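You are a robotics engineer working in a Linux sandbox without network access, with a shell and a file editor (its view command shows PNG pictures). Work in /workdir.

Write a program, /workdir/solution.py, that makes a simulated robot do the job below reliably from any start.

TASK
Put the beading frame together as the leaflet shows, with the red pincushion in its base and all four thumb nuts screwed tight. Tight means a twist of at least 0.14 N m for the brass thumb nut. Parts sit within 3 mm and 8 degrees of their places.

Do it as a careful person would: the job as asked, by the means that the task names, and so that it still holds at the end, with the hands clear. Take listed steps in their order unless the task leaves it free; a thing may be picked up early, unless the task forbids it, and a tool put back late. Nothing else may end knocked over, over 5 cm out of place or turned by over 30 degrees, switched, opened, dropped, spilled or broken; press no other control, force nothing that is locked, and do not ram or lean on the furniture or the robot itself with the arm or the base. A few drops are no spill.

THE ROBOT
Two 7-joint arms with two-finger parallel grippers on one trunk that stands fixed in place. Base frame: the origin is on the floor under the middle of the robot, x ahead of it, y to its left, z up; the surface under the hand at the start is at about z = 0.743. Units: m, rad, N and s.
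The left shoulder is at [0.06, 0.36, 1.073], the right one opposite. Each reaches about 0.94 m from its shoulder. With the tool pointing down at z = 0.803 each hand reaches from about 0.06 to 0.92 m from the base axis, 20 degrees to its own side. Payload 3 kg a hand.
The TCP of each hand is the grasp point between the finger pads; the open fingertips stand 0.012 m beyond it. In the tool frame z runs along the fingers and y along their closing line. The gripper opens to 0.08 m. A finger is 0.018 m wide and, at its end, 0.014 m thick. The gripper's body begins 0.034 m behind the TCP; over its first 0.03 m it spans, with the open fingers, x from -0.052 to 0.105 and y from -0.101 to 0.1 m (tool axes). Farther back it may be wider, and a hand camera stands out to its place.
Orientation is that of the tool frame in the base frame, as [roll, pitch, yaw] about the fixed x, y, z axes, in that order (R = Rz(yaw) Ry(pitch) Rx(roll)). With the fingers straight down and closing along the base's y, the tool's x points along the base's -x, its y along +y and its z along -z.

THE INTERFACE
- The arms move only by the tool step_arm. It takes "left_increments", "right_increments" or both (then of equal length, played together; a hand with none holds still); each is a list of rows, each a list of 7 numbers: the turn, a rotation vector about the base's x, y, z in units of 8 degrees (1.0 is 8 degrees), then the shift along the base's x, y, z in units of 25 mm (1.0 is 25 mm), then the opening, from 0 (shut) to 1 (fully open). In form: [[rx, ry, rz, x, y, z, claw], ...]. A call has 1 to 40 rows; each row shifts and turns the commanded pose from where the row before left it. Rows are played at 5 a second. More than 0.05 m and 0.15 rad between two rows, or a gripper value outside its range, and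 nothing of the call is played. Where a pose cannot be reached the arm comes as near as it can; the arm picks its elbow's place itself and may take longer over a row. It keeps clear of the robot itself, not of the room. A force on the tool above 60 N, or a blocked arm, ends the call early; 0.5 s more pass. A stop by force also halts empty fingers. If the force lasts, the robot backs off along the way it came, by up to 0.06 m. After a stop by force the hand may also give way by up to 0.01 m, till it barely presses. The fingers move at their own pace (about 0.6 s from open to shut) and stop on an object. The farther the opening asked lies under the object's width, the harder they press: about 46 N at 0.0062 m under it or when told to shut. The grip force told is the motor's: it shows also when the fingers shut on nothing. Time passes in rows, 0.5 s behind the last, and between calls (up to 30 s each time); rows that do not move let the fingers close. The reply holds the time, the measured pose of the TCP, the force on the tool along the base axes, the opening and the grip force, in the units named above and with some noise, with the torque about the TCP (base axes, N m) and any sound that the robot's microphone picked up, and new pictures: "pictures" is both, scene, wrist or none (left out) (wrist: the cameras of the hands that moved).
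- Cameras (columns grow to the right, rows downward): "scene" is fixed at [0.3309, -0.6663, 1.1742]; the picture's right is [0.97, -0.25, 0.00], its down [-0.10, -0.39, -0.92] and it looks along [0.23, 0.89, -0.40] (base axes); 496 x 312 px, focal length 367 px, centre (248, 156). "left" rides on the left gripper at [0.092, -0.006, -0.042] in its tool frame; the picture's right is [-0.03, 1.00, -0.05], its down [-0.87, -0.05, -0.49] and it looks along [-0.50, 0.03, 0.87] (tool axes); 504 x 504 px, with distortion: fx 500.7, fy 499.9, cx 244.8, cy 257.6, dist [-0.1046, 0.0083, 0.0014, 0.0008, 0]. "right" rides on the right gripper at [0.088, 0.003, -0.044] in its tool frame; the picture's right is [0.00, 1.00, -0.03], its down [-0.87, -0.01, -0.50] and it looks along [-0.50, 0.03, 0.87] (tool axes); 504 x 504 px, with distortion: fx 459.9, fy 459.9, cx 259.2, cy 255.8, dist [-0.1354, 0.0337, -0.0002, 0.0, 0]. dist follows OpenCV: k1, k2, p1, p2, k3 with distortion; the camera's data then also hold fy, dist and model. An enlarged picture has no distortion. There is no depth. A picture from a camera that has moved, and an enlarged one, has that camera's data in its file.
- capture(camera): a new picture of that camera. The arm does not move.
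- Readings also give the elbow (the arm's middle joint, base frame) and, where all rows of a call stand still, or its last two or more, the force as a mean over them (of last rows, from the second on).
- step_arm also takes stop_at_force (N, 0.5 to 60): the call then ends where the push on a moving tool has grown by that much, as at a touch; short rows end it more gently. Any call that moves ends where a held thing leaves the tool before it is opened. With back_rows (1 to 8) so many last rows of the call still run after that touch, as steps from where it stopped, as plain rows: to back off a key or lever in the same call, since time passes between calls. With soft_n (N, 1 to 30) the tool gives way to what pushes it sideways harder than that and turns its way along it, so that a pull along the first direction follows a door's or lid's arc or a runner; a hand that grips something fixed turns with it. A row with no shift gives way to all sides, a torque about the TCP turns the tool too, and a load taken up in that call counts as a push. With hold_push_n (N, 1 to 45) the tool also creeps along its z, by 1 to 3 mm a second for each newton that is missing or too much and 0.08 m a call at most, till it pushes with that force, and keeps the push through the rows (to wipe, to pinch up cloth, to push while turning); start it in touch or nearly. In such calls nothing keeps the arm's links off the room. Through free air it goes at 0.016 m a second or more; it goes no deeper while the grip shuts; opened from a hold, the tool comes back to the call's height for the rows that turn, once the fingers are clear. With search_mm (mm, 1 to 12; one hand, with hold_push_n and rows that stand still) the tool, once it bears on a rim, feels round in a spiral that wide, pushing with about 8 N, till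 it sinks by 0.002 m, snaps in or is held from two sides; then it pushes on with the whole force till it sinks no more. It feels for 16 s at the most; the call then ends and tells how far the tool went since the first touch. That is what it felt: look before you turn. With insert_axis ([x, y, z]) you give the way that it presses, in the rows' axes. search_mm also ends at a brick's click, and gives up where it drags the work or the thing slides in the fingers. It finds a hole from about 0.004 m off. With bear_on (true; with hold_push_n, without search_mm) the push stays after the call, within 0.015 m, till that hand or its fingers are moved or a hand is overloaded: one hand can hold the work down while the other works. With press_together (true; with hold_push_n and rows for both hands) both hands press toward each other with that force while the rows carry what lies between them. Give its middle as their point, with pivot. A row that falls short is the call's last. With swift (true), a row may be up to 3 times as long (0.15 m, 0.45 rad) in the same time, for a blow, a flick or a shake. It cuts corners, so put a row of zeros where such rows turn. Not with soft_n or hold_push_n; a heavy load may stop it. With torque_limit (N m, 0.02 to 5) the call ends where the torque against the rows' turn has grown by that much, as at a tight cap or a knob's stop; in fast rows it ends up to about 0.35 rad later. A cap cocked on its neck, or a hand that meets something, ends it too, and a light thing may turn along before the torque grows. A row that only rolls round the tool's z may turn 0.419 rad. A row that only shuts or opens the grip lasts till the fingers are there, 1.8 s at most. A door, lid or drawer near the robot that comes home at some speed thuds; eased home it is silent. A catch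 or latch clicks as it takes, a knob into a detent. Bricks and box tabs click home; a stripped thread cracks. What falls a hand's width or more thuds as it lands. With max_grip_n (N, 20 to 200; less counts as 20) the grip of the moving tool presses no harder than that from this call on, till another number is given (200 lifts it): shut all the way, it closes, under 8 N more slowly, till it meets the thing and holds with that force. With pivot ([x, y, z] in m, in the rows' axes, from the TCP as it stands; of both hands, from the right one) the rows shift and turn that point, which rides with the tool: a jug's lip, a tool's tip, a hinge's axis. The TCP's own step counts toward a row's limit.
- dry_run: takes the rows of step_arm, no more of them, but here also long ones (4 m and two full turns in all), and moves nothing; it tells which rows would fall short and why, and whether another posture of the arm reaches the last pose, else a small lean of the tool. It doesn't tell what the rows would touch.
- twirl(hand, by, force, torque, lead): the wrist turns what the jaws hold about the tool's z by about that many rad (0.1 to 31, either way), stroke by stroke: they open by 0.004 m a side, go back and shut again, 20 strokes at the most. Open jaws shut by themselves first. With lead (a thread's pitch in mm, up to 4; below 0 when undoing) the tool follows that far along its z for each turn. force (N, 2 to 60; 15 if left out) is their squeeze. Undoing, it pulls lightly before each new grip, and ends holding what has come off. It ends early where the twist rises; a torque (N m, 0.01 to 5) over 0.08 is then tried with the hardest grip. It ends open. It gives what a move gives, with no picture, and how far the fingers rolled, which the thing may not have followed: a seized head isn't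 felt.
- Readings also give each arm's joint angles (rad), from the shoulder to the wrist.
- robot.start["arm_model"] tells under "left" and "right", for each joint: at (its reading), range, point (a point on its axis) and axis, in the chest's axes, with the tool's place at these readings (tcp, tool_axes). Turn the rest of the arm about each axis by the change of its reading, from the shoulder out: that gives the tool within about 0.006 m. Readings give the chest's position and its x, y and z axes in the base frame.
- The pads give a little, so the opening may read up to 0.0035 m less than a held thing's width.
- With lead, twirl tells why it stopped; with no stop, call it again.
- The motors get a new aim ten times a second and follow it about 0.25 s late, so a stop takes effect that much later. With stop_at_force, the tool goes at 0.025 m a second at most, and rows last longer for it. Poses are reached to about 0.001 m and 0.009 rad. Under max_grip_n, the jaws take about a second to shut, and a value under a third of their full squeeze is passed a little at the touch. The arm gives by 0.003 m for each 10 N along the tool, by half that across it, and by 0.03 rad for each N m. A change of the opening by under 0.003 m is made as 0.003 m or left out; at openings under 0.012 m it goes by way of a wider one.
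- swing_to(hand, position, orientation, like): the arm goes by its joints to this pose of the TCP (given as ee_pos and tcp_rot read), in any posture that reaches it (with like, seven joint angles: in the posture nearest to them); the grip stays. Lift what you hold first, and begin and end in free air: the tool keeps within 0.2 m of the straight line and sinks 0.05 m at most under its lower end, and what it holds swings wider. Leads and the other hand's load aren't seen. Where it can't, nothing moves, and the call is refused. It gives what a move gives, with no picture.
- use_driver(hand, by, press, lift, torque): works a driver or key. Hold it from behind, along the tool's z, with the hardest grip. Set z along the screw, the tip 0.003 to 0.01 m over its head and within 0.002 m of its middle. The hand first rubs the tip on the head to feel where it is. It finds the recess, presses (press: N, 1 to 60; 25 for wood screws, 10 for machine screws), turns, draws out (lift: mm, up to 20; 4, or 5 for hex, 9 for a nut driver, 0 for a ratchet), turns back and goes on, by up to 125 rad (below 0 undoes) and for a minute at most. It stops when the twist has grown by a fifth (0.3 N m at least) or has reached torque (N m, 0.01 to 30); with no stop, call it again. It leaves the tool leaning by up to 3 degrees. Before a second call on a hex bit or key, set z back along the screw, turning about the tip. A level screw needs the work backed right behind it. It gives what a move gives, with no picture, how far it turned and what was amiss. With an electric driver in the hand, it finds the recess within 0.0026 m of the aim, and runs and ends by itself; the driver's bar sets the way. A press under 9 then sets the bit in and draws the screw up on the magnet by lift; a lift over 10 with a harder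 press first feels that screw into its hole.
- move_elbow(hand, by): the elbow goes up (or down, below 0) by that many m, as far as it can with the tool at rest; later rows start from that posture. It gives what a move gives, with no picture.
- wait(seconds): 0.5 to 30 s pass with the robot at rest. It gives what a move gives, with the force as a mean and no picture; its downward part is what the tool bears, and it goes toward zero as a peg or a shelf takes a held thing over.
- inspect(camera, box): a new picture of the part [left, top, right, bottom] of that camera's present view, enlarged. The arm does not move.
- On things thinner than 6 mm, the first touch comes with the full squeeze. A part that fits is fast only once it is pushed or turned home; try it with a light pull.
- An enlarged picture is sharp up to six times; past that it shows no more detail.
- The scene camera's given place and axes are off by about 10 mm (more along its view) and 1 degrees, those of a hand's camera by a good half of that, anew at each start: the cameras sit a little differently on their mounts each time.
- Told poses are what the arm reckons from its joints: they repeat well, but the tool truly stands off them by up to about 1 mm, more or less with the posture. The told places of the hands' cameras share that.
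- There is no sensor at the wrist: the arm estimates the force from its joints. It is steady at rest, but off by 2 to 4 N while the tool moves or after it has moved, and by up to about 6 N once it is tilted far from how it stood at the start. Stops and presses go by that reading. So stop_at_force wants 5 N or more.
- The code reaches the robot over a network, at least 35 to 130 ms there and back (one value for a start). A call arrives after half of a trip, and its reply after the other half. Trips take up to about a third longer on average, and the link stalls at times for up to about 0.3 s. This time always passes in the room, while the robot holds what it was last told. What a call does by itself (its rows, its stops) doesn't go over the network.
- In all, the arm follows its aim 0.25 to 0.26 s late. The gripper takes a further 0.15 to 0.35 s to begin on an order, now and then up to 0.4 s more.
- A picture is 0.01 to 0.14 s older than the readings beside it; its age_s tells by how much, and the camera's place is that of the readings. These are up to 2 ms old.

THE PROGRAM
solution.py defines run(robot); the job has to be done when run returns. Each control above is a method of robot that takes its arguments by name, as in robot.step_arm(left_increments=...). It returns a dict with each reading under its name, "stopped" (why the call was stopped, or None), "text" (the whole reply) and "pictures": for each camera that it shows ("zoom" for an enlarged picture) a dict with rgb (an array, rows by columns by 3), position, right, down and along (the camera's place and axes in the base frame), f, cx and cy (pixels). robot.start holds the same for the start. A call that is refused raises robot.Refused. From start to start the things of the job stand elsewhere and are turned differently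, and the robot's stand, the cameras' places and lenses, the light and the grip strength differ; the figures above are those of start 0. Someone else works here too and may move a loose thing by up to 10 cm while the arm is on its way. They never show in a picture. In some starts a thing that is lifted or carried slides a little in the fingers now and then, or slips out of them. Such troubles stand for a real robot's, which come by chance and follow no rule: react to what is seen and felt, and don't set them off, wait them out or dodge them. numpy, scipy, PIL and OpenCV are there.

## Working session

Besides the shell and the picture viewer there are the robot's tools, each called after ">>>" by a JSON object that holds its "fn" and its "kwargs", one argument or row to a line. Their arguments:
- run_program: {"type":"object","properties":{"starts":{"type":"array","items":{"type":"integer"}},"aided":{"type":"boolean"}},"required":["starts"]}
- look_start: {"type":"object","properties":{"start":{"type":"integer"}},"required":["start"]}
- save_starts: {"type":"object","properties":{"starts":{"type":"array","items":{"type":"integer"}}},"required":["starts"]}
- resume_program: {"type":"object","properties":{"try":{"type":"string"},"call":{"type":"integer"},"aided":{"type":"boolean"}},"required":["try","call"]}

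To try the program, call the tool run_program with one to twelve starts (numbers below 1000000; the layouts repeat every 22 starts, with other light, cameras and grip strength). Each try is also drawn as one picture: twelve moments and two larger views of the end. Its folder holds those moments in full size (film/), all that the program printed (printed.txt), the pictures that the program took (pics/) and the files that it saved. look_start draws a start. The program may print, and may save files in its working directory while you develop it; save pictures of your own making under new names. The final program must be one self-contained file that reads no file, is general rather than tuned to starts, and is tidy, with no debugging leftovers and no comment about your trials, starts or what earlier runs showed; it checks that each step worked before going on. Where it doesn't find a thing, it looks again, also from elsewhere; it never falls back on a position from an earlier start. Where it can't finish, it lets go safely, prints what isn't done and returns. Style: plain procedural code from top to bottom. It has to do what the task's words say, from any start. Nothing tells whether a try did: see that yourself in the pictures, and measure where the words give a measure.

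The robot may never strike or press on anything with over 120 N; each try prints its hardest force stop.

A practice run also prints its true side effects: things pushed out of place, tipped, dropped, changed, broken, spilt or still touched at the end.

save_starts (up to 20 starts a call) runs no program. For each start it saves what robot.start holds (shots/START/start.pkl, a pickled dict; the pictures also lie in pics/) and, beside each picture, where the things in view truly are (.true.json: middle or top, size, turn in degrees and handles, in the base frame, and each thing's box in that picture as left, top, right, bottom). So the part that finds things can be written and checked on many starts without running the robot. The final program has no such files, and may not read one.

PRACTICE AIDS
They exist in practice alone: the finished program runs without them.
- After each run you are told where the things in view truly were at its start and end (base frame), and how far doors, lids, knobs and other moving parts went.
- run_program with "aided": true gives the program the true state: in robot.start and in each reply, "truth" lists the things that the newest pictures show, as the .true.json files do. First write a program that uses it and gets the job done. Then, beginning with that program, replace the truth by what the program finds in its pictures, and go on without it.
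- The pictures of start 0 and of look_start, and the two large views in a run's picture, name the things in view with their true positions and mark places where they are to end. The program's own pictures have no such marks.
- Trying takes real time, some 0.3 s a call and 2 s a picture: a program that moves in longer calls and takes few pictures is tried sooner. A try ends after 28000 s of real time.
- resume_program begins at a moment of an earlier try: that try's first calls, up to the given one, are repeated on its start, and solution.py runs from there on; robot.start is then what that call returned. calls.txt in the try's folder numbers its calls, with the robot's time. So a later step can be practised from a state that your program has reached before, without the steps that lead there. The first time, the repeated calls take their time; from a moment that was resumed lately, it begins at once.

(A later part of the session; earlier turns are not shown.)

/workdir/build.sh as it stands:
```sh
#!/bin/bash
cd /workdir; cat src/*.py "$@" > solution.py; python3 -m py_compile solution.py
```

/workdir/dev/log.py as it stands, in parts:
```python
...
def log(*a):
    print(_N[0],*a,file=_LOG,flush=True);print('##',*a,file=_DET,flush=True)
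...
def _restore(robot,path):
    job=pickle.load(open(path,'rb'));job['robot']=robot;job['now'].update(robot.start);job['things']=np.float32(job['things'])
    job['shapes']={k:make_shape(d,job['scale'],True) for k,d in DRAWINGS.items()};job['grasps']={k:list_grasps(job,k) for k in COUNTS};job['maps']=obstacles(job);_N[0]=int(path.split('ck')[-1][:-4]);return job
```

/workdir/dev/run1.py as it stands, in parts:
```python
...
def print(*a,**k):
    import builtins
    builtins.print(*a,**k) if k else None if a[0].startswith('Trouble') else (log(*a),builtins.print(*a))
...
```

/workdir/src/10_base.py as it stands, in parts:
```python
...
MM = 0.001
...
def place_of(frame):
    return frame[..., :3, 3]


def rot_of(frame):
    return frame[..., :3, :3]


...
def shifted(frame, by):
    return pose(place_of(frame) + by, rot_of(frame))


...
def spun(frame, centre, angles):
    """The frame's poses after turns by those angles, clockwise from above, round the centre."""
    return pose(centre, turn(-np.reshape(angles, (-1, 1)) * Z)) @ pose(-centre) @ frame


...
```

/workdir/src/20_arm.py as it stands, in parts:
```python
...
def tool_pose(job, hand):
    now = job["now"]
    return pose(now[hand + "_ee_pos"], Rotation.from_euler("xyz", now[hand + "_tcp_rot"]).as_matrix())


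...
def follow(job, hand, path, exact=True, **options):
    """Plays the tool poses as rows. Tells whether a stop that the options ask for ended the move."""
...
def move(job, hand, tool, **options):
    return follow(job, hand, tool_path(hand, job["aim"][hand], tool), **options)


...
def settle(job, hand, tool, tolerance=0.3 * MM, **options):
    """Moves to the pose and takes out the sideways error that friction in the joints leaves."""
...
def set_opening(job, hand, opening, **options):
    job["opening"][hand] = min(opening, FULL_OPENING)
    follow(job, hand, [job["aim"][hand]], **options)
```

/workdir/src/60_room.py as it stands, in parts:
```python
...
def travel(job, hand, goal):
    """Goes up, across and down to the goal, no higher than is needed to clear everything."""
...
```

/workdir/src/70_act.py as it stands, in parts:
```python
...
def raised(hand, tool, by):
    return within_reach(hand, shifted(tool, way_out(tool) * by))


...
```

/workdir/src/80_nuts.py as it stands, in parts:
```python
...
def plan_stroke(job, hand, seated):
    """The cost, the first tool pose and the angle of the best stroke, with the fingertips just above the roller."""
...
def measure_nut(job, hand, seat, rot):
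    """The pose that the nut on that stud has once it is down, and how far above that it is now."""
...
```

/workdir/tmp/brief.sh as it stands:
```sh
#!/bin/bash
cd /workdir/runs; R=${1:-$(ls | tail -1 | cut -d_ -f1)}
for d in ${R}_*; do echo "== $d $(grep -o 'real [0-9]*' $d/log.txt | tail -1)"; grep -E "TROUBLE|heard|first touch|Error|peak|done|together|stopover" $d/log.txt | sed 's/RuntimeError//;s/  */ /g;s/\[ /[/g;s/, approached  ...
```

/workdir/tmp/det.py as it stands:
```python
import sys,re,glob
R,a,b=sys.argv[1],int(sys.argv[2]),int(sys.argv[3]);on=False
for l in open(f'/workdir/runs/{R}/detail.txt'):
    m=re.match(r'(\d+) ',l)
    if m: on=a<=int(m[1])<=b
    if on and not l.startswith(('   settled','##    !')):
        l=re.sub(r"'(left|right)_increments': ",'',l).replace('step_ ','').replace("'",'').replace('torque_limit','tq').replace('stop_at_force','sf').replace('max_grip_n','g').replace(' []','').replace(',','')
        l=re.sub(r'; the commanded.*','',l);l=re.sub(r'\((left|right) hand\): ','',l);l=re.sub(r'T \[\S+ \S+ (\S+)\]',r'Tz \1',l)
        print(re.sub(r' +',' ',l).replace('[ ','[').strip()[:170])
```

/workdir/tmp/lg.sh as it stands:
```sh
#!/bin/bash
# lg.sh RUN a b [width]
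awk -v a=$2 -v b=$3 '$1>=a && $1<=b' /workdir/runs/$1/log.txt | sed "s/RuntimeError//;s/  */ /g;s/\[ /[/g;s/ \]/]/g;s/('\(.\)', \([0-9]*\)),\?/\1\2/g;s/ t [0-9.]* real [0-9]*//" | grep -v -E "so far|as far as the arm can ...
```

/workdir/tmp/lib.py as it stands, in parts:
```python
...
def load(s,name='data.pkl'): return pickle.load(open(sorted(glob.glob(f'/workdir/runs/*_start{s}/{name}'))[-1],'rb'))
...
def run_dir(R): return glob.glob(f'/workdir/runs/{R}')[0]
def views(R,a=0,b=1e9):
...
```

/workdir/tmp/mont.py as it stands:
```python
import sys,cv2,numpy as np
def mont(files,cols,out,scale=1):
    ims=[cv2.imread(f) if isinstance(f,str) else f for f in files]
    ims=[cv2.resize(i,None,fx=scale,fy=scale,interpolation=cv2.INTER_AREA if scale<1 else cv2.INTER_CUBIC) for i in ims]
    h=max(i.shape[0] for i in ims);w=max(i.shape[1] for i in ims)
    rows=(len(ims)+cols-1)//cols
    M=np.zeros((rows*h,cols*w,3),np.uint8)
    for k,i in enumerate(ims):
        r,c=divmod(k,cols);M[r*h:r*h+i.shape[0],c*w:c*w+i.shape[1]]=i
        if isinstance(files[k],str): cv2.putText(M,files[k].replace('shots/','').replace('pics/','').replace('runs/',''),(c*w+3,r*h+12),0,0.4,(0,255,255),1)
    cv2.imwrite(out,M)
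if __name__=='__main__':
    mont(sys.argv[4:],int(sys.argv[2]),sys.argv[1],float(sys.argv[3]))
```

View /workdir/tmp/m5.png

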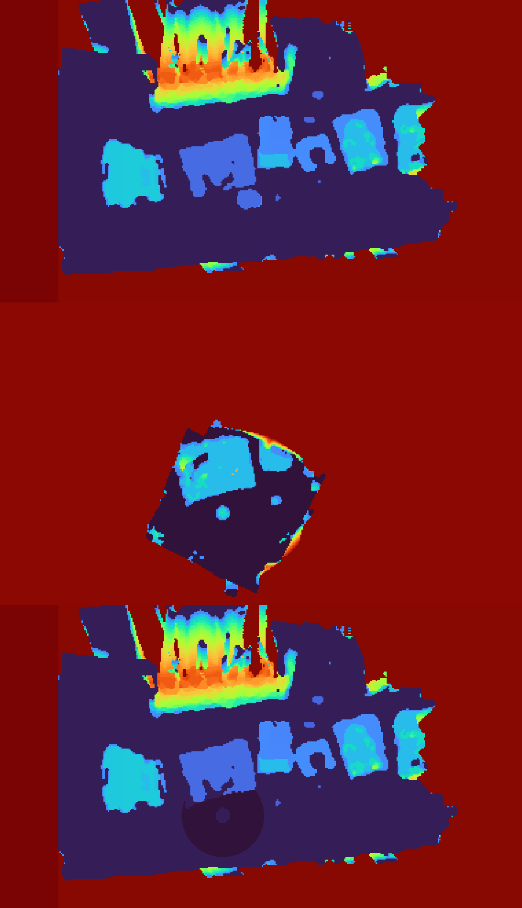

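>>> {"fn": "run_program", "kwargs": {
  "starts": [7,11,21,20,13,14,16,18],
  "aided": true
}}

```text
start 7: the program ran to its end; ended at 1283 s after 787 calls; force stops 0; side effects: none; picture: runs/026_start7/film.png
truly, at the start (base frame, m): red pincushion middle [0.832, -0.317, 0.76], turned 168.0 degrees; frame leg middle [0.832, -0.167, 0.792], turned -105.0 degrees; frame leg middle [0.815, -0.219, 0.792], turned -122.0 degrees; frame leg middle [0.78, -0.151, 0.792], turned 73.0 degrees; frame leg middle [0.763, -0.203, 0.792], turned 73.0 degrees; side slat middle [0.799, 0.225, 0.761], turned 73.0 degrees; taped roller middle [0.838, 0.305, 0.767], turned 166.0 degrees; side slat middle [0.829, 0.261, 0.761], turned -109.0 degrees; taped roller middle [0.841, 0.365, 0.767], turned 168.0 degrees; brass thumb nut middle [0.662, -0.058, 0.743], turned 91.0 degrees; brass thumb nut middle [0.678, -0.366, 0.747], turned -86.0 degrees; brass thumb nut middle [0.889, -0.201, 0.743], turned -15.0 degrees; brass thumb nut middle [0.639, -0.274, 0.743], turned 101.0 degrees; glue bottle middle [0.569, 0.159, 0.824], turned 32.0 degrees; spray bottle middle [0.59, 0.308, 0.871], turned -145.0 degrees; purple flower trim middle [0.709, -0.438, 0.758], turned -47.0 degrees
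truly, at the end (base frame, m): red pincushion middle [0.819, 0.021, 0.77], turned -123.0 degrees; frame leg middle [0.86, -0.082, 0.798], turned 167.0 degrees; frame leg middle [0.736, -0.055, 0.798], turned -103.0 degrees; frame leg middle [0.901, 0.098, 0.798], turned -103.0 degrees; frame leg middle [0.778, 0.126, 0.798], turned 77.0 degrees; side slat middle [0.799, 0.225, 0.761], turned 73.0 degrees; taped roller middle [0.838, 0.305, 0.767], turned 166.0 degrees; side slat middle [0.829, 0.261, 0.761], turned -109.0 degrees; taped roller middle [0.841, 0.365, 0.767], turned 168.0 degrees; brass thumb nut middle [0.662, -0.058, 0.743], turned 91.0 degrees; brass thumb nut middle [0.678, -0.366, 0.747], turned -86.0 degrees; brass thumb nut middle [0.889, -0.201, 0.743], turned -15.0 degrees; brass thumb nut middle [0.639, -0.274, 0.743], turned 101.0 degrees; spray bottle middle [0.59, 0.308, 0.871], turned -145.0 degrees; glue bottle middle [0.569, 0.159, 0.824], turned 32.0 degrees; bar board middle [0.821, 0.286, 0.746], turned -98.0 degrees

start 11: the program ran to its end; ended at 1647 s after 1077 calls; force stops 0; side effects: none; picture: runs/026_start11/film.png
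truly, at the start (base frame, m): red pincushion middle [0.477, 0.146, 0.767], turned 154.0 degrees; frame leg middle [0.735, 0.076, 0.799], turned 84.0 degrees; frame leg middle [0.736, 0.023, 0.799], turned 89.0 degrees; frame leg middle [0.682, 0.075, 0.799], turned 91.0 degrees; frame leg middle [0.683, 0.022, 0.799], turned -92.0 degrees; side slat middle [0.54, 0.484, 0.769], turned 95.0 degrees; taped roller middle [0.549, 0.585, 0.775], turned 2.0 degrees; side slat middle [0.564, 0.541, 0.769], turned 93.0 degrees; taped roller middle [0.559, 0.634, 0.775], turned 179.0 degrees; brass thumb nut middle [0.526, -0.092, 0.751], turned -180.0 degrees; brass thumb nut middle [0.747, -0.071, 0.751], turned 81.0 degrees; brass thumb nut middle [0.84, -0.104, 0.751], turned 21.0 degrees; brass thumb nut middle [0.476, 0.048, 0.751], turned 77.0 degrees; bar board middle [0.552, 0.559, 0.755], turned -82.0 degrees; beading frame base middle [0.585, 0.258, 0.757], turned -77.0 degrees; wine red dress neckline middle [0.687, -0.565, 0.761], turned -89.0 degrees
truly, at the end (base frame, m): frame leg middle [0.666, 0.185, 0.804], turned 102.0 degrees; side slat middle [0.566, 0.345, 0.831], turned 103.0 degrees; taped roller middle [0.527, 0.244, 0.841], turned -77.0 degrees; side slat middle [0.606, 0.171, 0.831], turned 103.0 degrees; taped roller middle [0.645, 0.272, 0.841], turned 103.0 degrees; brass thumb nut middle [0.666, 0.185, 0.854], turned 42.0 degrees
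The frame is together and its four nuts are tight.

start 21: the program ran to its end; ended at 1792 s after 1130 calls; force stops 0; side effects: none; picture: runs/026_start21/film.png
truly, at the start (base frame, m): red pincushion middle [0.531, -0.137, 0.762], turned 78.0 degrees; frame leg middle [0.749, -0.101, 0.794], turned 88.0 degrees; frame leg middle [0.747, -0.154, 0.794], turned -14.0 degrees; frame leg middle [0.695, -0.099, 0.794], turned 83.0 degrees; frame leg middle [0.694, -0.153, 0.794], turned 88.0 degrees; side slat middle [0.725, 0.334, 0.764], turned 110.0 degrees; taped roller middle [0.688, 0.431, 0.77], turned -163.0 degrees; side slat middle [0.718, 0.389, 0.764], turned 111.0 degrees; taped roller middle [0.662, 0.466, 0.77], turned -159.0 degrees; brass thumb nut middle [0.713, -0.323, 0.746], turned -170.0 degrees; brass thumb nut middle [0.641, -0.193, 0.746], turned 104.0 degrees; brass thumb nut middle [0.534, -0.009, 0.746], turned -167.0 degrees; brass thumb nut middle [0.525, -0.063, 0.746], turned 1.0 degrees; purple flower trim middle [0.56, -0.392, 0.76], turned -62.0 degrees; beading frame base middle [0.663, 0.13, 0.752], turned -136.0 degrees; pink flower trim middle [0.623, -0.402, 0.76], turned -25.0 degrees
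truly, at the end (base frame, m): red pincushion middle [0.663, 0.129, 0.773], turned 83.0 degrees; frame leg middle [0.64, 0.021, 0.8], turned 40.0 degrees; frame leg middle [0.554, 0.112, 0.8], turned 40.0 degrees; frame leg middle [0.772, 0.147, 0.8], turned 40.0 degrees; frame leg middle [0.686, 0.238, 0.8], turned -50.0 degrees; side slat middle [0.729, 0.193, 0.827], turned 43.0 degrees; taped roller middle [0.619, 0.174, 0.837], turned -137.0 degrees; side slat middle [0.596, 0.066, 0.827], turned 44.0 degrees; taped roller middle [0.705, 0.084, 0.837], turned -136.0 degrees; brass thumb nut middle [0.554, 0.112, 0.85], turned -40.0 degrees; brass thumb nut middle [0.64, 0.021, 0.85], turned 58.0 degrees; brass thumb nut middle [0.772, 0.147, 0.85], turned -119.0 degrees; brass thumb nut middle [0.686, 0.238, 0.85], turned 103.0 degrees
The frame is together and its four nuts are tight.

start 20: the program ran to its end; ended at 2152 s after 1211 calls; force stops 0; side effects: none; picture: runs/026_start20/film.png
truly, at the start (base frame, m): red pincushion middle [0.549, -0.186, 0.771], turned 36.0 degrees; frame leg middle [0.81, -0.046, 0.804], turned -86.0 degrees; frame leg middle [0.824, -0.1, 0.804], turned -167.0 degrees; frame leg middle [0.756, -0.06, 0.804], turned -171.0 degrees; frame leg middle [0.77, -0.114, 0.804], turned -168.0 degrees; side slat middle [0.772, 0.316, 0.771], turned 123.0 degrees; taped roller middle [0.673, 0.387, 0.777], turned -134.0 degrees; side slat middle [0.734, 0.363, 0.771], turned 120.0 degrees; taped roller middle [0.651, 0.433, 0.777], turned 42.0 degrees; brass thumb nut middle [0.867, -0.307, 0.754], turned -38.0 degrees; brass thumb nut middle [0.802, -0.188, 0.763], turned 162.0 degrees; brass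 thumb nut middle [0.901, -0.114, 0.754], turned 142.0 degrees; brass thumb nut middle [0.632, -0.095, 0.754], turned -42.0 degrees; beading frame base middle [0.683, 0.089, 0.76], turned -76.0 degrees; spray bottle middle [0.461, 0.495, 0.882], turned -23.0 degrees; bar board middle [0.705, 0.374, 0.756], turned -48.0 degrees
truly, at the end (base frame, m): red pincushion middle [0.683, 0.089, 0.782], turned 32.0 degrees; frame leg middle [0.597, 0.165, 0.81], turned -80.0 degrees; frame leg middle [0.769, 0.012, 0.81], turned -167.0 degrees; frame leg middle [0.723, 0.197, 0.81], turned 100.0 degrees; frame leg middle [0.643, -0.019, 0.81], turned 100.0 degrees; side slat middle [0.66, 0.181, 0.838], turned 104.0 degrees; taped roller middle [0.621, 0.073, 0.849], turned 104.0 degrees; side slat middle [0.705, -0.004, 0.838], turned 104.0 degrees; taped roller middle [0.746, 0.104, 0.849], turned -76.0 degrees; brass thumb nut middle [0.643, -0.019, 0.862], turned 89.0 degrees; brass thumb nut middle [0.597, 0.165, 0.862], turned -64.0 degrees; brass thumb nut middle [0.901, -0.114, 0.754], turned 142.0 degrees; brass thumb nut middle [0.723, 0.197, 0.862], turned 90.0 degrees; leg block middle [0.754, -0.089, 0.757], turned -76.0 degrees; nut board middle [0.83, -0.219, 0.752], turned -74.0 degrees; beading frame base middle [0.683, 0.089, 0.76], turned -76.0 degrees

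start 13: the program ran to its end; ended at 2205 s after 1377 calls; force stops 0; side effects: none; picture: runs/026_start13/film.png
truly, at the start (base frame, m): red pincushion middle [0.459, -0.021, 0.755], turned 97.0 degrees; frame leg middle [0.655, -0.22, 0.786], turned 2.0 degrees; frame leg middle [0.66, -0.272, 0.786], turned -98.0 degrees; frame leg middle [0.604, -0.225, 0.786], turned 95.0 degrees; frame leg middle [0.608, -0.277, 0.786], turned 95.0 degrees; side slat middle [0.712, 0.184, 0.759], turned 109.0 degrees; taped roller middle [0.649, 0.269, 0.764], turned -160.0 degrees; side slat middle [0.692, 0.227, 0.759], turned 101.0 degrees; taped roller middle [0.642, 0.305, 0.764], turned -159.0 degrees; brass thumb nut middle [0.518, -0.357, 0.739], turned 98.0 degrees; brass thumb nut middle [0.757, -0.272, 0.739], turned -108.0 degrees; brass thumb nut middle [0.848, -0.287, 0.739], turned -138.0 degrees; brass thumb nut middle [0.662, -0.358, 0.75], turned -142.0 degrees; leg block middle [0.598, -0.252, 0.742], turned -85.0 degrees; nut board middle [0.649, -0.392, 0.738], turned -117.0 degrees; bar board middle [0.673, 0.251, 0.743], turned -72.0 degrees
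truly, at the end (base frame, m): red pincushion middle [0.647, -0.031, 0.765], turned 93.0 degrees; frame leg middle [0.636, -0.138, 0.791], turned -155.0 degrees; frame leg middle [0.742, -0.081, 0.791], turned -66.0 degrees; frame leg middle [0.551, 0.017, 0.791], turned -65.0 degrees; side slat middle [0.604, 0.045, 0.818], turned 119.0 degrees; taped roller middle [0.699, -0.002, 0.828], turned 119.0 degrees; side slat middle [0.689, -0.109, 0.818], turned -62.0 degrees; taped roller middle [0.594, -0.061, 0.828], turned 119.0 degrees; brass thumb nut middle [0.551, 0.017, 0.84], turned 108.0 degrees; brass thumb nut middle [0.658, 0.075, 0.84], turned -75.0 degrees; brass thumb nut middle [0.742, -0.081, 0.84], turned 102.0 degrees; brass thumb nut middle [0.636, -0.138, 0.84], turned 145.0 degrees
The frame is together and its four nuts are tight.

start 14: the program ran to its end; ended at 1773 s after 1132 calls; force stops 0; side effects: none; picture: runs/026_start14/film.png
truly, at the start (base frame, m): red pincushion middle [0.796, -0.172, 0.757], turned 61.0 degrees; frame leg middle [0.735, -0.088, 0.789], turned -17.0 degrees; frame leg middle [0.729, -0.142, 0.789], turned 84.0 degrees; frame leg middle [0.68, -0.083, 0.789], turned -6.0 degrees; frame leg middle [0.675, -0.137, 0.789], turned -111.0 degrees; side slat middle [0.707, 0.308, 0.759], turned -133.0 degrees; taped roller middle [0.75, 0.387, 0.765], turned 137.0 degrees; side slat middle [0.739, 0.342, 0.759], turned 47.0 degrees; taped roller middle [0.803, 0.411, 0.765], turned -43.0 degrees; brass thumb nut middle [0.552, -0.267, 0.74], turned 34.0 degrees; brass thumb nut middle [0.696, -0.337, 0.74], turned 48.0 degrees; brass thumb nut middle [0.528, -0.065, 0.74], turned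 -120.0 degrees; brass thumb nut middle [0.654, -0.193, 0.75], turned -126.0 degrees; glue bottle middle [0.51, 0.332, 0.821], turned 97.0 degrees; nut board middle [0.661, -0.244, 0.738], turned -99.0 degrees; leg block middle [0.669, -0.109, 0.743], turned -96.0 degrees
truly, at the end (base frame, m): red pincushion middle [0.677, 0.113, 0.768], turned 60.0 degrees; frame leg middle [0.587, 0.044, 0.795], turned 69.0 degrees; frame leg middle [0.646, 0.22, 0.795], turned -112.0 degrees; frame leg middle [0.708, 0.004, 0.795], turned -112.0 degrees; side slat middle [0.647, 0.025, 0.822], turned -109.0 degrees; taped roller middle [0.736, 0.091, 0.833], turned 72.0 degrees; side slat middle [0.705, 0.2, 0.822], turned 71.0 degrees; taped roller middle [0.616, 0.132, 0.833], turned -109.0 degrees; brass thumb nut middle [0.646, 0.22, 0.846], turned -170.0 degrees; brass thumb nut middle [0.587, 0.044, 0.846], turned -101.0 degrees; brass thumb nut middle [0.766, 0.18, 0.846], turned 76.0 degrees; brass thumb nut middle [0.708, 0.004, 0.846], turned 175.0 degrees
The frame is together and its four nuts are tight.

start 16: the program ran to its end; ended at 2119 s after 1382 calls; force stops 0; side effects: none; picture: runs/026_start16/film.png
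truly, at the start (base frame, m): red pincushion middle [0.82, -0.358, 0.765], turned -165.0 degrees; frame leg middle [0.763, -0.108, 0.797], turned 66.0 degrees; frame leg middle [0.741, -0.157, 0.797], turned 55.0 degrees; frame leg middle [0.714, -0.086, 0.797], turned -18.0 degrees; frame leg middle [0.692, -0.135, 0.797], turned 66.0 degrees; side slat middle [0.672, 0.286, 0.768], turned -88.0 degrees; taped roller middle [0.686, 0.381, 0.774], turned -179.0 degrees; side slat middle [0.67, 0.333, 0.768], turned 92.0 degrees; taped roller middle [0.668, 0.427, 0.774], turned 2.0 degrees; brass thumb nut middle [0.546, -0.089, 0.749], turned 127.0 degrees; brass thumb nut middle [0.65, -0.339, 0.749], turned 23.0 degrees; brass thumb nut middle [0.559, -0.311, 0.749], turned -26.0 degrees; brass thumb nut middle [0.758, -0.251, 0.749], turned -94.0 degrees; nut board middle [0.648, -0.237, 0.747], turned -111.0 degrees; purple flower trim middle [0.562, -0.395, 0.763], turned -66.0 degrees; beading frame base middle [0.751, 0.091, 0.755], turned -116.0 degrees
truly, at the end (base frame, m): red pincushion middle [0.756, 0.01, 0.776], turned -179.0 degrees; frame leg middle [0.711, 0.111, 0.803], turned -35.0 degrees; frame leg middle [0.645, 0.005, 0.803], turned -123.0 degrees; frame leg middle [0.866, 0.015, 0.803], turned -122.0 degrees; frame leg middle [0.8, -0.091, 0.803], turned -36.0 degrees; side slat middle [0.678, 0.059, 0.83], turned 148.0 degrees; taped roller middle [0.788, 0.064, 0.84], turned 148.0 degrees; side slat middle [0.833, -0.038, 0.83], turned -32.0 degrees; taped roller middle [0.722, -0.043, 0.84], turned -32.0 degrees; brass thumb nut middle [0.866, 0.015, 0.853], turned 33.0 degrees; brass thumb nut middle [0.711, 0.111, 0.853],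 turned -6.0 degrees; brass thumb nut middle [0.8, -0.091, 0.853], turned 20.0 degrees; brass thumb nut middle [0.645, 0.005, 0.853], turned -71.0 degrees
The frame is together and its four nuts are tight.

start 18: the program ran to its end; ended at 1684 s after 1094 calls; force stops 0; side effects: none; picture: runs/026_start18/film.png
truly, at the start (base frame, m): red pincushion middle [0.517, 0.063, 0.761], turned 173.0 degrees; frame leg middle [0.784, -0.081, 0.793], turned 104.0 degrees; frame leg middle [0.79, -0.134, 0.793], turned 179.0 degrees; frame leg middle [0.731, -0.087, 0.793], turned 96.0 degrees; frame leg middle [0.737, -0.14, 0.793], turned 96.0 degrees; side slat middle [0.769, 0.265, 0.764], turned -71.0 degrees; taped roller middle [0.739, 0.35, 0.77], turned -154.0 degrees; side slat middle [0.734, 0.307, 0.764], turned 118.0 degrees; taped roller middle [0.719, 0.408, 0.77], turned 19.0 degrees; brass thumb nut middle [0.676, -0.258, 0.745], turned -81.0 degrees; brass thumb nut middle [0.712, -0.207, 0.754], turned 88.0 degrees; brass thumb nut middle [0.582, -0.262, 0.745], turned 150.0 degrees; brass thumb nut middle [0.584, -0.12, 0.745], turned 159.0 degrees; bar board middle [0.745, 0.335, 0.748], turned -71.0 degrees; spray bottle middle [0.615, 0.556, 0.873], turned 52.0 degrees; beading frame base middle [0.7, 0.071, 0.75], turned -85.0 degrees
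truly, at the end (base frame, m): red pincushion middle [0.701, 0.072, 0.772], turned 178.0 degrees; frame leg middle [0.632, 0.159, 0.798], turned -179.0 degrees; frame leg middle [0.769, -0.015, 0.798], turned -178.0 degrees; frame leg middle [0.757, 0.167, 0.798], turned 0.0 degrees; frame leg middle [0.644, -0.023, 0.798], turned 91.0 degrees; side slat middle [0.694, 0.164, 0.825], turned -86.0 degrees; taped roller middle [0.639, 0.069, 0.836], turned 94.0 degrees; side slat middle [0.707, -0.019, 0.825], turned 93.0 degrees; taped roller middle [0.763, 0.076, 0.836], turned -86.0 degrees; brass thumb nut middle [0.644, -0.023, 0.849], turned 85.0 degrees; brass thumb nut middle [0.632, 0.159, 0.849], turned -57.0 degrees; brass thumb nut middle [0.769, -0.015, 0.849], turned -91.0 degrees; brass thumb nut middle [0.757, 0.167, 0.849], turned -36.0 degrees
The frame is together and its four nuts are tight.
```

```bash
cd /workdir && tmp/brief.sh
```

```text
== 026_start11 real 1915
156 TROUBLE ('the cushion has moved')
1077 The frame is together and its four nuts are tight.
1077 peak MB 288 cpu 95
== 026_start13 real 2356
183 TROUBLE ('the leg left the fingers')
280 ! the right tool went since the first touch: [0.0059, -0.0101, -0.0076]
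337 TROUBLE ('the leg does not sit in its place')
372 ! heard: thud
372 TROUBLE ('the leg left the fingers')
416 TAKE leg right [587. 95.2 751.1] cost 8.4 tilt 7 open 24 stopover
490 ! the right tool went since the first touch: [-0.002, 0.0032, -0.014]
526 TROUBLE ('the leg cannot be brought to its place')
1377 The frame is together and its four nuts are tight.
1377 peak MB 342 cpu 123
== 026_start14 real 2062
1132 The frame is together and its four nuts are tight.
1132 peak MB 280 cpu 78
== 026_start16 real 2410
728 TROUBLE ('the frame is not where it was')
901 TROUBLE ('the frame is not where it was')
1066 TROUBLE ('the frame is not where it was')
1113 TROUBLE ('the frame is not where it was')
1174 TROUBLE ('the frame is not where it was')
1351 TROUBLE ('the frame is not where it was')
1382 The frame is together and its four nuts are tight.
1382 peak MB 278 cpu 106
== 026_start18 real 1864
545 ! the left tool went since the first touch: [0.0009, -0.0013, -0.005]
1094 The frame is together and its four nuts are tight.
1094 peak MB 279 cpu 79
== 026_start20 real 1755
1025 TROUBLE ('the nut cannot be brought to its place')
1049 TROUBLE ('the nut cannot be brought to its place')
1072 TROUBLE ('the nut cannot be brought to its place')
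1095 TROUBLE ('the nut cannot be brought to its place')
1118 TROUBLE ('the nut cannot be brought to its place')
1141 TROUBLE ('the nut cannot be brought to its place')
1164 TROUBLE ('the nut cannot be brought to its place')
1188 TROUBLE ('the nut cannot be brought to its place')
1211 TROUBLE ('the nut cannot be brought to its place')
: the nut cannot be brought to its place
 if _TR['bad']>=9: raise KeyError('too many')
KeyError: 'too many'
1211 peak MB 376 cpu 270
== 026_start21 real 1974
674 TROUBLE ('the nut lies otherwise than it seemed')
939 TAKE nut right [641. -196.1 754. ] cost 11.2 tilt 45 open 39 stopover
978 TAKE nut left [452.8 214.9 753.4] cost 8.9 tilt 30 open 39 stopover
1130 The frame is together and its four nuts are tight.
1130 peak MB 283 cpu 106
== 026_start7 real 547
207 TAKE leg right [779.5 -151. 812.3] cost 5.6 tilt 0 open 33 stopover
446 TROUBLE ('the slat cannot be brought to its place')
487 TROUBLE ('the slat cannot be brought to its place')
530 TROUBLE ('the slat cannot be brought to its place')
573 TROUBLE ('the slat cannot be brought to its place')
616 TROUBLE ('the slat cannot be brought to its place')
657 TROUBLE ('the slat cannot be brought to its place')
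702 TROUBLE ('the slat cannot be brought to its place')
747 TROUBLE ('the slat cannot be brought to its place')
787 TROUBLE ('the slat cannot be brought to its place')
: the slat cannot be brought to its place
 if _TR['bad']>=9: raise KeyError('too many')
KeyError: 'too many'
787 peak MB 381 cpu 216
```

```bash
cd /workdir; tmp/lg.sh 026_start16 0 260 150; echo ...; tmp/lg.sh 026_start16 560 1400 210 | grep -v -E "hold|examine|started|lower" | sed -E 's/( L[0-9.]+:-?[0-9]+){5,} L/ .. L/'
```

```text
117 examine cushion [-0. 0.9 6.5] tilt 0 0.52
117 stock [752.1 91.2 766.3] 0.9591 [c52 l64 l63 l62 l62 s77 s77 r76 r75 n75 n74 n69 n67]
130 examine cushion [-3.5 1.5 3.6] tilt 0 0.59
130 TAKE cushion right [820. -357.1 777.6] cost 0.7 tilt 23 open 55 
141 hold [-0.2 -0. 0.5] [0. -0. -0.] 0.34 w 0.0308
150 seat [751.5 91.2 767.2] [-0.6 -0. 0.9] [-0. -0. 0.] 0.37 0.60 tilt 22
153 hold [-0. 0. 0.1] [0. -0. 0.] 0.33 w 0.0308
160 lower [1. 0.5 0.1] [-0. 0. 0.3]
168 sits [0.1 0.6 2.] [0. 0.2 -0.] 0.60
181 examine leg [-0. 0.2 -0.3] tilt 1 0.55
181 TAKE leg left [690.7 -134.7 814.6] cost 1.2 tilt 16 open 33 
194 hold [0.2 0.3 0.8] [-0. 0. 0.] 0.74 w 0.0191
202 seat [847.6 146.4 767.8] [-0.4 0.5 1.5] [-0. 0. 0.] 0.53 0.64 tilt 15
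205 hold [-0.1 -0.1 -0.4] [-0. -0. -0.] 0.76 w 0.0191
207 lower [0.6 -0.5 -0.5] [-0.1 -0.1 0.2]
216 sits [-0.4 0.6 -0.1] [0.4 0.4 0.4] 0.53
229 examine leg [-0.7 0.5 -0.3] tilt 0 0.57
229 TAKE leg right [742.4 -156.9 814.8] cost 0.8 tilt 7 open 33 
244 hold [-0.1 0.1 -0.7] [-0. -0. 0.] 0.81 w 0.0183
253 seat [768.3 -16.9 767.5] [-0.1 1.1 1.2] [0. -0. -0.] 0.39 0.67 tilt 7
256 hold [-0. -0. -0.] [-0. -0. -0.] 0.74 w 0.0183
...
568 seat [694.9 119. 840.6] [-1.1 0.6 1.4] [-0. -0. 0.5] 0.53 0.54 tilt 0
587 sits [-0.8 0.2 1.3] [0.1 0. 0.8] 0.67
597 TAKE nut left [546.3 -89.6 756.3] cost 0.3 tilt 0 open 39 
615 seat [734.2 201.5 853.] [-1.6 1.1 1.3] [0. 0. 0.] 0.53 0.60 tilt 0
633 nut left [-2.1 0.9 -0.] gap 5.4 turned 3.7 tilt 0
728 stock [741.7 90.5 766.3] 0.9591 [n75 n74 n67]
728 TROUBLE ('the frame is not where it was')
734 nut left [-0.2 0.7 0.1] gap 1.4 turned 37.5 tilt 0 .. L4.2:4 8 17 19 20 18 26 34 21 27
758 nut left [0.6 0.5 0.6] gap 0.8 turned 39.0 tilt 0 41 47 27
771 TAKE nut right [759.3 -250.5 756.4] cost 0.5 tilt 7 open 39 
788 seat [744.8 -19.3 853.] [-4.1 0.3 1.4] [0. 0. 0.] 0.61 0.67 tilt 8
806 nut right [-4.7 0.4 1.3] gap 4.3 turned 3.7 tilt 8
901 stock [786.2 84.5 766.3] 0.9591 [n74 n67]
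901 TROUBLE ('the frame is not where it was')
907 nut right [-1. -0. 1.5] gap 0.5 turned 37.5 tilt 8 .. L4.2:15 19 16 5 19 10 21 45 29 45
931 nut right [-2.8 1. 0.8] gap 0.1 turned 39.0 tilt 7 39 50 45
945 TAKE nut right [650.9 -338.1 756.5] cost 1.3 tilt 22 open 39 
961 seat [675.4 90.1 852.8] [-0.5 2.3 1.1] [0. 0. 0.] 0.63 0.72 tilt 22
980 nut right [-0.4 2.4 0.2] gap 5.6 turned 1.3 tilt 0
1066 stock [776.6 34.9 766.3] 0.9591 [n67]
1066 TROUBLE ('the frame is not where it was')
1072 nut right [-0.5 -0.3 0.6] gap 0.5 turned 36.2 tilt 0 .. L4.2:-6 -5 L3.1:30 35 40 8 45
1113 stock [772.3 27.8 766.3] 0.9591 [n67]
1113 TROUBLE ('the frame is not where it was')
1119 nut right [-0.8 -0. 0.6] gap 0.4 turned 38.2 tilt 0 12 33 31 34
1174 stock [745.2 3.1 766.3] 0.9591 [n67]
1174 TROUBLE ('the frame is not where it was')
1180 nut right [-0.9 -0.1 0.5] gap 0.8 turned 41.2 tilt 0 25 45 4 15 7 45
1204 nut right [0.6 0.6 0.9] gap 0.7 turned 42.7 tilt 0 43 27 26
1214 TAKE nut right [560.4 -311. 756.5] cost 1.3 tilt 15 open 34 
1233 seat [800.8 -91.7 853.1] [-3.1 -1.3 1.5] [0. 0. 0.] 0.58 0.66 tilt 15
1252 nut right [-2.9 -2. 0.7] gap 5.3 turned 1.6 tilt 0
1351 stock [754.2 9. 766.3] 0.9591 []
1351 TROUBLE ('the frame is not where it was')
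1357 nut right [-0.6 -0.2 1.] gap -0.0 turned 35.8 tilt 0 .. L4.2:3 2 L1.0:30 -1 L0.9:30 22 26 20 30
1380 nut right [-0.9 -0.2 0.6] gap 0.8 turned 37.3 tilt 0 45 56 45
1382 The frame is together and its four nuts are tight.
1382 peak MB 278 cpu 106
```

```bash
cd /workdir && python3 tmp/det.py 026_start16 1128 1156 | cut -c1-120 | cut -d' ' -f1,3- | sed 's/ w 0.0/ w/'; cd tmp; cat > y1.py <<'EOF'
from lib import *
for R in sys.argv[1:]:
    F=open(run_dir(R)+'/views.seq','rb');out=[];last=None
    while F.peek(1):
        v=pickle.load(F)
        for t in v['truth'] or []:
            if 'base' in t['name'] and (last is None or abs(t['yaw']-last)>1): out.append('%d:%d'%(v['n'],t['yaw']));last=t['yaw']
    print(R,*out)
EOF
python3 y1.py 026_start16 026_start11 026_start21 026_start13 026_start14 026_start18 026_start20 022_start1 022_start10 022_start12 022_start15
```

```text
1128 r {4 tq: 0.45} [684.7 95.9 864.3] F [-1.4 -0.9 1.2] Tz 0.25 w238
1129 r {1} [684.8 95.9 864.3] F [-1.8 -1.4 1.6] Tz 0.0 w347
1130 r {1} [684.6 96.1 863.6] F [-1.0 -1.4 0.9] Tz -0.05 w347
1131 r {1 g: 200} [684.6 96.1 864.3] F [-0.9 -0.6 1.8] Tz -0.08 w234
1132 r {4 tq: 0.45} [684.7 96.7 864.1] F [-1.0 -1.1 0.5] Tz 0.35 w234 [stopped in row 4 the torque grew by th
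1133 r {1} [684.7 96.7 864.1] F [-1.4 -0.5 0.8] Tz 0.04 w343
1134 r {1} [684.2 95.5 864.1] F [-0.6 -0.4 0.2] Tz 0.0 w343
1135 r {1} [684.6 96. 864.9] F [0.4 -1.4 0.7] Tz 0.01 w343
1136 r {1 g: 200} [684.6 95.9 864.9] F [0.3 -1.4 0.7] Tz 0.01 w238
1137 r {4 tq: 0.45} [684.4 96.4 864.9] F [-0.8 -0.4 1.1] Tz 0.16 w238
1138 r {1} [684.4 96.4 864.9] F [-1.1 -0.6 0.9] Tz 0.12 w347
1139 r {4} [685.3 96.3 864.3] F [-1.5 0.0 0.7] Tz -0.09 w347
1140 r {1} [683.9 95.8 864.7] F [-0.4 0.4 0.9] Tz -0.17 w347
1141 r {1} [685.5 96.2 864.5] F [-1.1 -0.3 0.7] Tz -0.11 w347
1142 r {1} [684.8 95.1 864.4] F [-0.8 -0.5 0.5] Tz -0.16 w347
1143 r {1} [684.1 96. 864.4] F [-0.9 -1.1 1.8] Tz -0.12 w347
1144 r {1 g: 200} [684. 96.5 864.4] F [-0.9 -0.5 0.5] Tz -0.09 w238
1145 r {4 tq: 0.45} [684.2 96.5 864.4] F [-0.1 -0.4 1.2] Tz 0.01 w238
1146 r {1} [684.2 96.5 864.4] F [-0.2 -0.2 1.2] Tz -0.14 w347
1147 r {1} [684.2 96.5 863.2] F [-1.2 0.1 0.9] Tz 0.03 w347
1148 r {1} [684.9 96.1 864.4] F [-0.9 0.3 0.7] Tz 0.06 w347
1149 r {1 g: 200} [684.8 96.2 864.3] F [-0.9 0.4 0.6] Tz 0.08 w238
1150 r {4 tq: 0.45} [684.5 95.7 864.3] F [-0.9 -1.2 2.1] Tz -0.04 w238
1151 r {1} [684.8 95.8 864.4] F [-0.6 -0.7 1.2] Tz -0.11 w347
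1152 r {1} [684.9 95.7 864.4] F [-0.7 -0.2 1.9] Tz -0.27 w347
1153 r {1 g: 200} [684.2 95.9 864.4] F [-1.5 -1.1 1.3] Tz -0.16 w238
1154 r {4 tq: 0.45} [684.1 96. 864.4] F [0.4 -1.4 1.6] Tz 0.22 w238 [stopped in row 4 the torque grew by the 
1155 r {1} [684.1 96. 864.4] F [0.2 -1.1 1.6] Tz 0.03 w347
1156 r {2} [683.6 96.4 914.6] F [-0.4 -0.8 0.8] Tz -0.06 w347
026_start16 42:-116 713:-121 886:-147 1051:-179 1097:176 1159:157 1201:155 1336:150 1377:148
026_start11 18:-77
026_start21 12:-136
026_start13 44:-62
026_start14 40:-108
026_start18 42:-85
026_start20 12:-76
022_start1 15:-79
022_start10 9:-75
022_start12 41:-100
022_start15 15:-73
```

```bash
cd /workdir && cat > dev/n5.py <<'EOF'

def run(robot):
    job=_restore(robot,'/workdir/runs/026_start16/ck758.pkl');h='left'
    job['aim'][h]=tool_pose(job,h)
    seat=[s for s in job['seats'] if s['kind']=='nut' and s['done']][0]
    def yaw():
        r=robot.capture(camera='scene')
        return [t['yaw'] for t in r['truth'] if 'base' in t['name']]
    seated,gap=measure_nut(job,h,seat,rot_of(job['aim'][h]));c=place_of(seated)
    _,T,_=plan_stroke(job,h,seated);job['opening'][h]=.0348
    travel(job,h,raised(h,T,.03));move(job,h,T,stop_at_force=10)
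    for press,grip,n in((0,200,12),(3,200,12),(5,200,12),(3,20,12),(0,20,12)):
        S=shifted(T,Z*MM*press*.5);settle(job,h,S);y0=yaw()
        set_opening(job,h,0,max_grip_n=grip);out=[];t0=job['now'][h+'_torque'][2];f0=job['now'][h+'_wrist_force'][2]
        for k in range(n):
            follow(job,h,shifted(spun(S,c,[.03*(k+1)]),-Z*MM*press),exact=False)
            out.append('%.0f/%.0f'%(job['now'][h+'_torque'][2]*100,job['now'][h+'_wrist_force'][2]-f0))
        z=tool_pose(job,h)[2,3]-S[2,3]
        set_opening(job,h,.0348);log('==',press,grip,t0,job['now'][h+'_torque'][2],*out,'dz %.1f'%(z*1e3),y0,yaw())
    move(job,h,raised(h,job['aim'][h],.05),exact=False)
EOF
./build.sh dev/log.py dev/n5.py
```

```text
(no output)
```

>>> {"fn": "resume_program", "kwargs": {
  "try": "026_start16",
  "call": 758,
  "aided": true
}}

```text
start 16: the program ran to its end; ended at 1186 s after 115 calls; force stops 0; side effects: none; picture: runs/027_start16/film.png
truly, at the start (base frame, m): red pincushion middle [0.82, -0.358, 0.765], turned -165.0 degrees; frame leg middle [0.763, -0.108, 0.797], turned 66.0 degrees; frame leg middle [0.741, -0.157, 0.797], turned 55.0 degrees; frame leg middle [0.714, -0.086, 0.797], turned -18.0 degrees; frame leg middle [0.692, -0.135, 0.797], turned 66.0 degrees; side slat middle [0.672, 0.286, 0.768], turned -88.0 degrees; taped roller middle [0.686, 0.381, 0.774], turned -179.0 degrees; side slat middle [0.67, 0.333, 0.768], turned 92.0 degrees; taped roller middle [0.668, 0.427, 0.774], turned 2.0 degrees; brass thumb nut middle [0.546, -0.089, 0.749], turned 127.0 degrees; brass thumb nut middle [0.65, -0.339, 0.749], turned 23.0 degrees; brass thumb nut middle [0.559, -0.311, 0.749], turned -26.0 degrees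; brass thumb nut middle [0.758, -0.251, 0.749], turned -94.0 degrees; nut board middle [0.648, -0.237, 0.747], turned -111.0 degrees; purple flower trim middle [0.562, -0.395, 0.763], turned -66.0 degrees; beading frame base middle [0.751, 0.091, 0.755], turned -116.0 degrees
truly, at the end (base frame, m): red pincushion middle [0.659, 0.121, 0.776], turned -137.0 degrees; frame leg middle [0.556, 0.165, 0.803], turned 11.0 degrees; frame leg middle [0.581, 0.043, 0.803], turned -79.0 degrees; frame leg middle [0.736, 0.2, 0.803], turned -82.0 degrees; frame leg middle [0.76, 0.078, 0.803], turned 11.0 degrees; side slat middle [0.569, 0.103, 0.83], turned -169.0 degrees; taped roller middle [0.646, 0.182, 0.84], turned -169.0 degrees; side slat middle [0.747, 0.139, 0.83], turned 11.0 degrees; taped roller middle [0.67, 0.06, 0.84], turned 12.0 degrees; brass thumb nut middle [0.736, 0.2, 0.853], turned 73.0 degrees; brass thumb nut middle [0.65, -0.339, 0.749], turned 23.0 degrees; brass thumb nut middle [0.559, -0.311, 0.749], turned -26.0 degrees; brass thumb nut middle [0.758, -0.251, 0.749], turned -94.0 degrees; beading frame base middle [0.658, 0.121, 0.755], turned -169.0 degrees; bar board middle [0.67, 0.356, 0.753], turned -88.0 degrees; leaflet middle [1.016, 0.085, 0.866], turned -103.0 degrees
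```

```bash
cd /workdir && cut -c1-300 runs/027_start16/log.txt
```

```text
764   nut left [0.5 0.4 0.5] gap 1.3 turned 39.0 tilt 0  t 1098.5 real 612
786 == 0 200 -0.07 -0.14 -10/-1 7/1 13/-1 23/1 -5/-1 11/0 38/-1 32/-1 8/-0 24/0 42/-0 -6/0 dz -0.0 [-122.0] [-139.0]
802 == 3 200 -0.15 -0.05 27/7 28/5 49/4 47/6 38/4 38/3 27/5 24/4 22/4 36/4 12/6 31/4 dz 0.1 [-139.0] [-154.0]
822 == 5 200 -0.13 0.02 -5/7 6/7 16/6 42/6 43/6 38/6 28/8 16/6 25/6 32/6 39/7 24/6 dz -0.5 [-154.0] [-168.0]
842 == 3 20 -0.02 0.06 6/5 14/6 28/4 21/3 20/4 17/4 27/3 15/4 4/2 4/5 3/4 26/6 dz -0.3 [-168.0] [-168.0]
862 == 0 20 -0.12 0.04 8/-0 -2/2 11/0 11/1 18/1 21/1 14/2 12/1 4/-0 12/1 16/1 29/2 dz 0.3 [-168.0] [-169.0]
```

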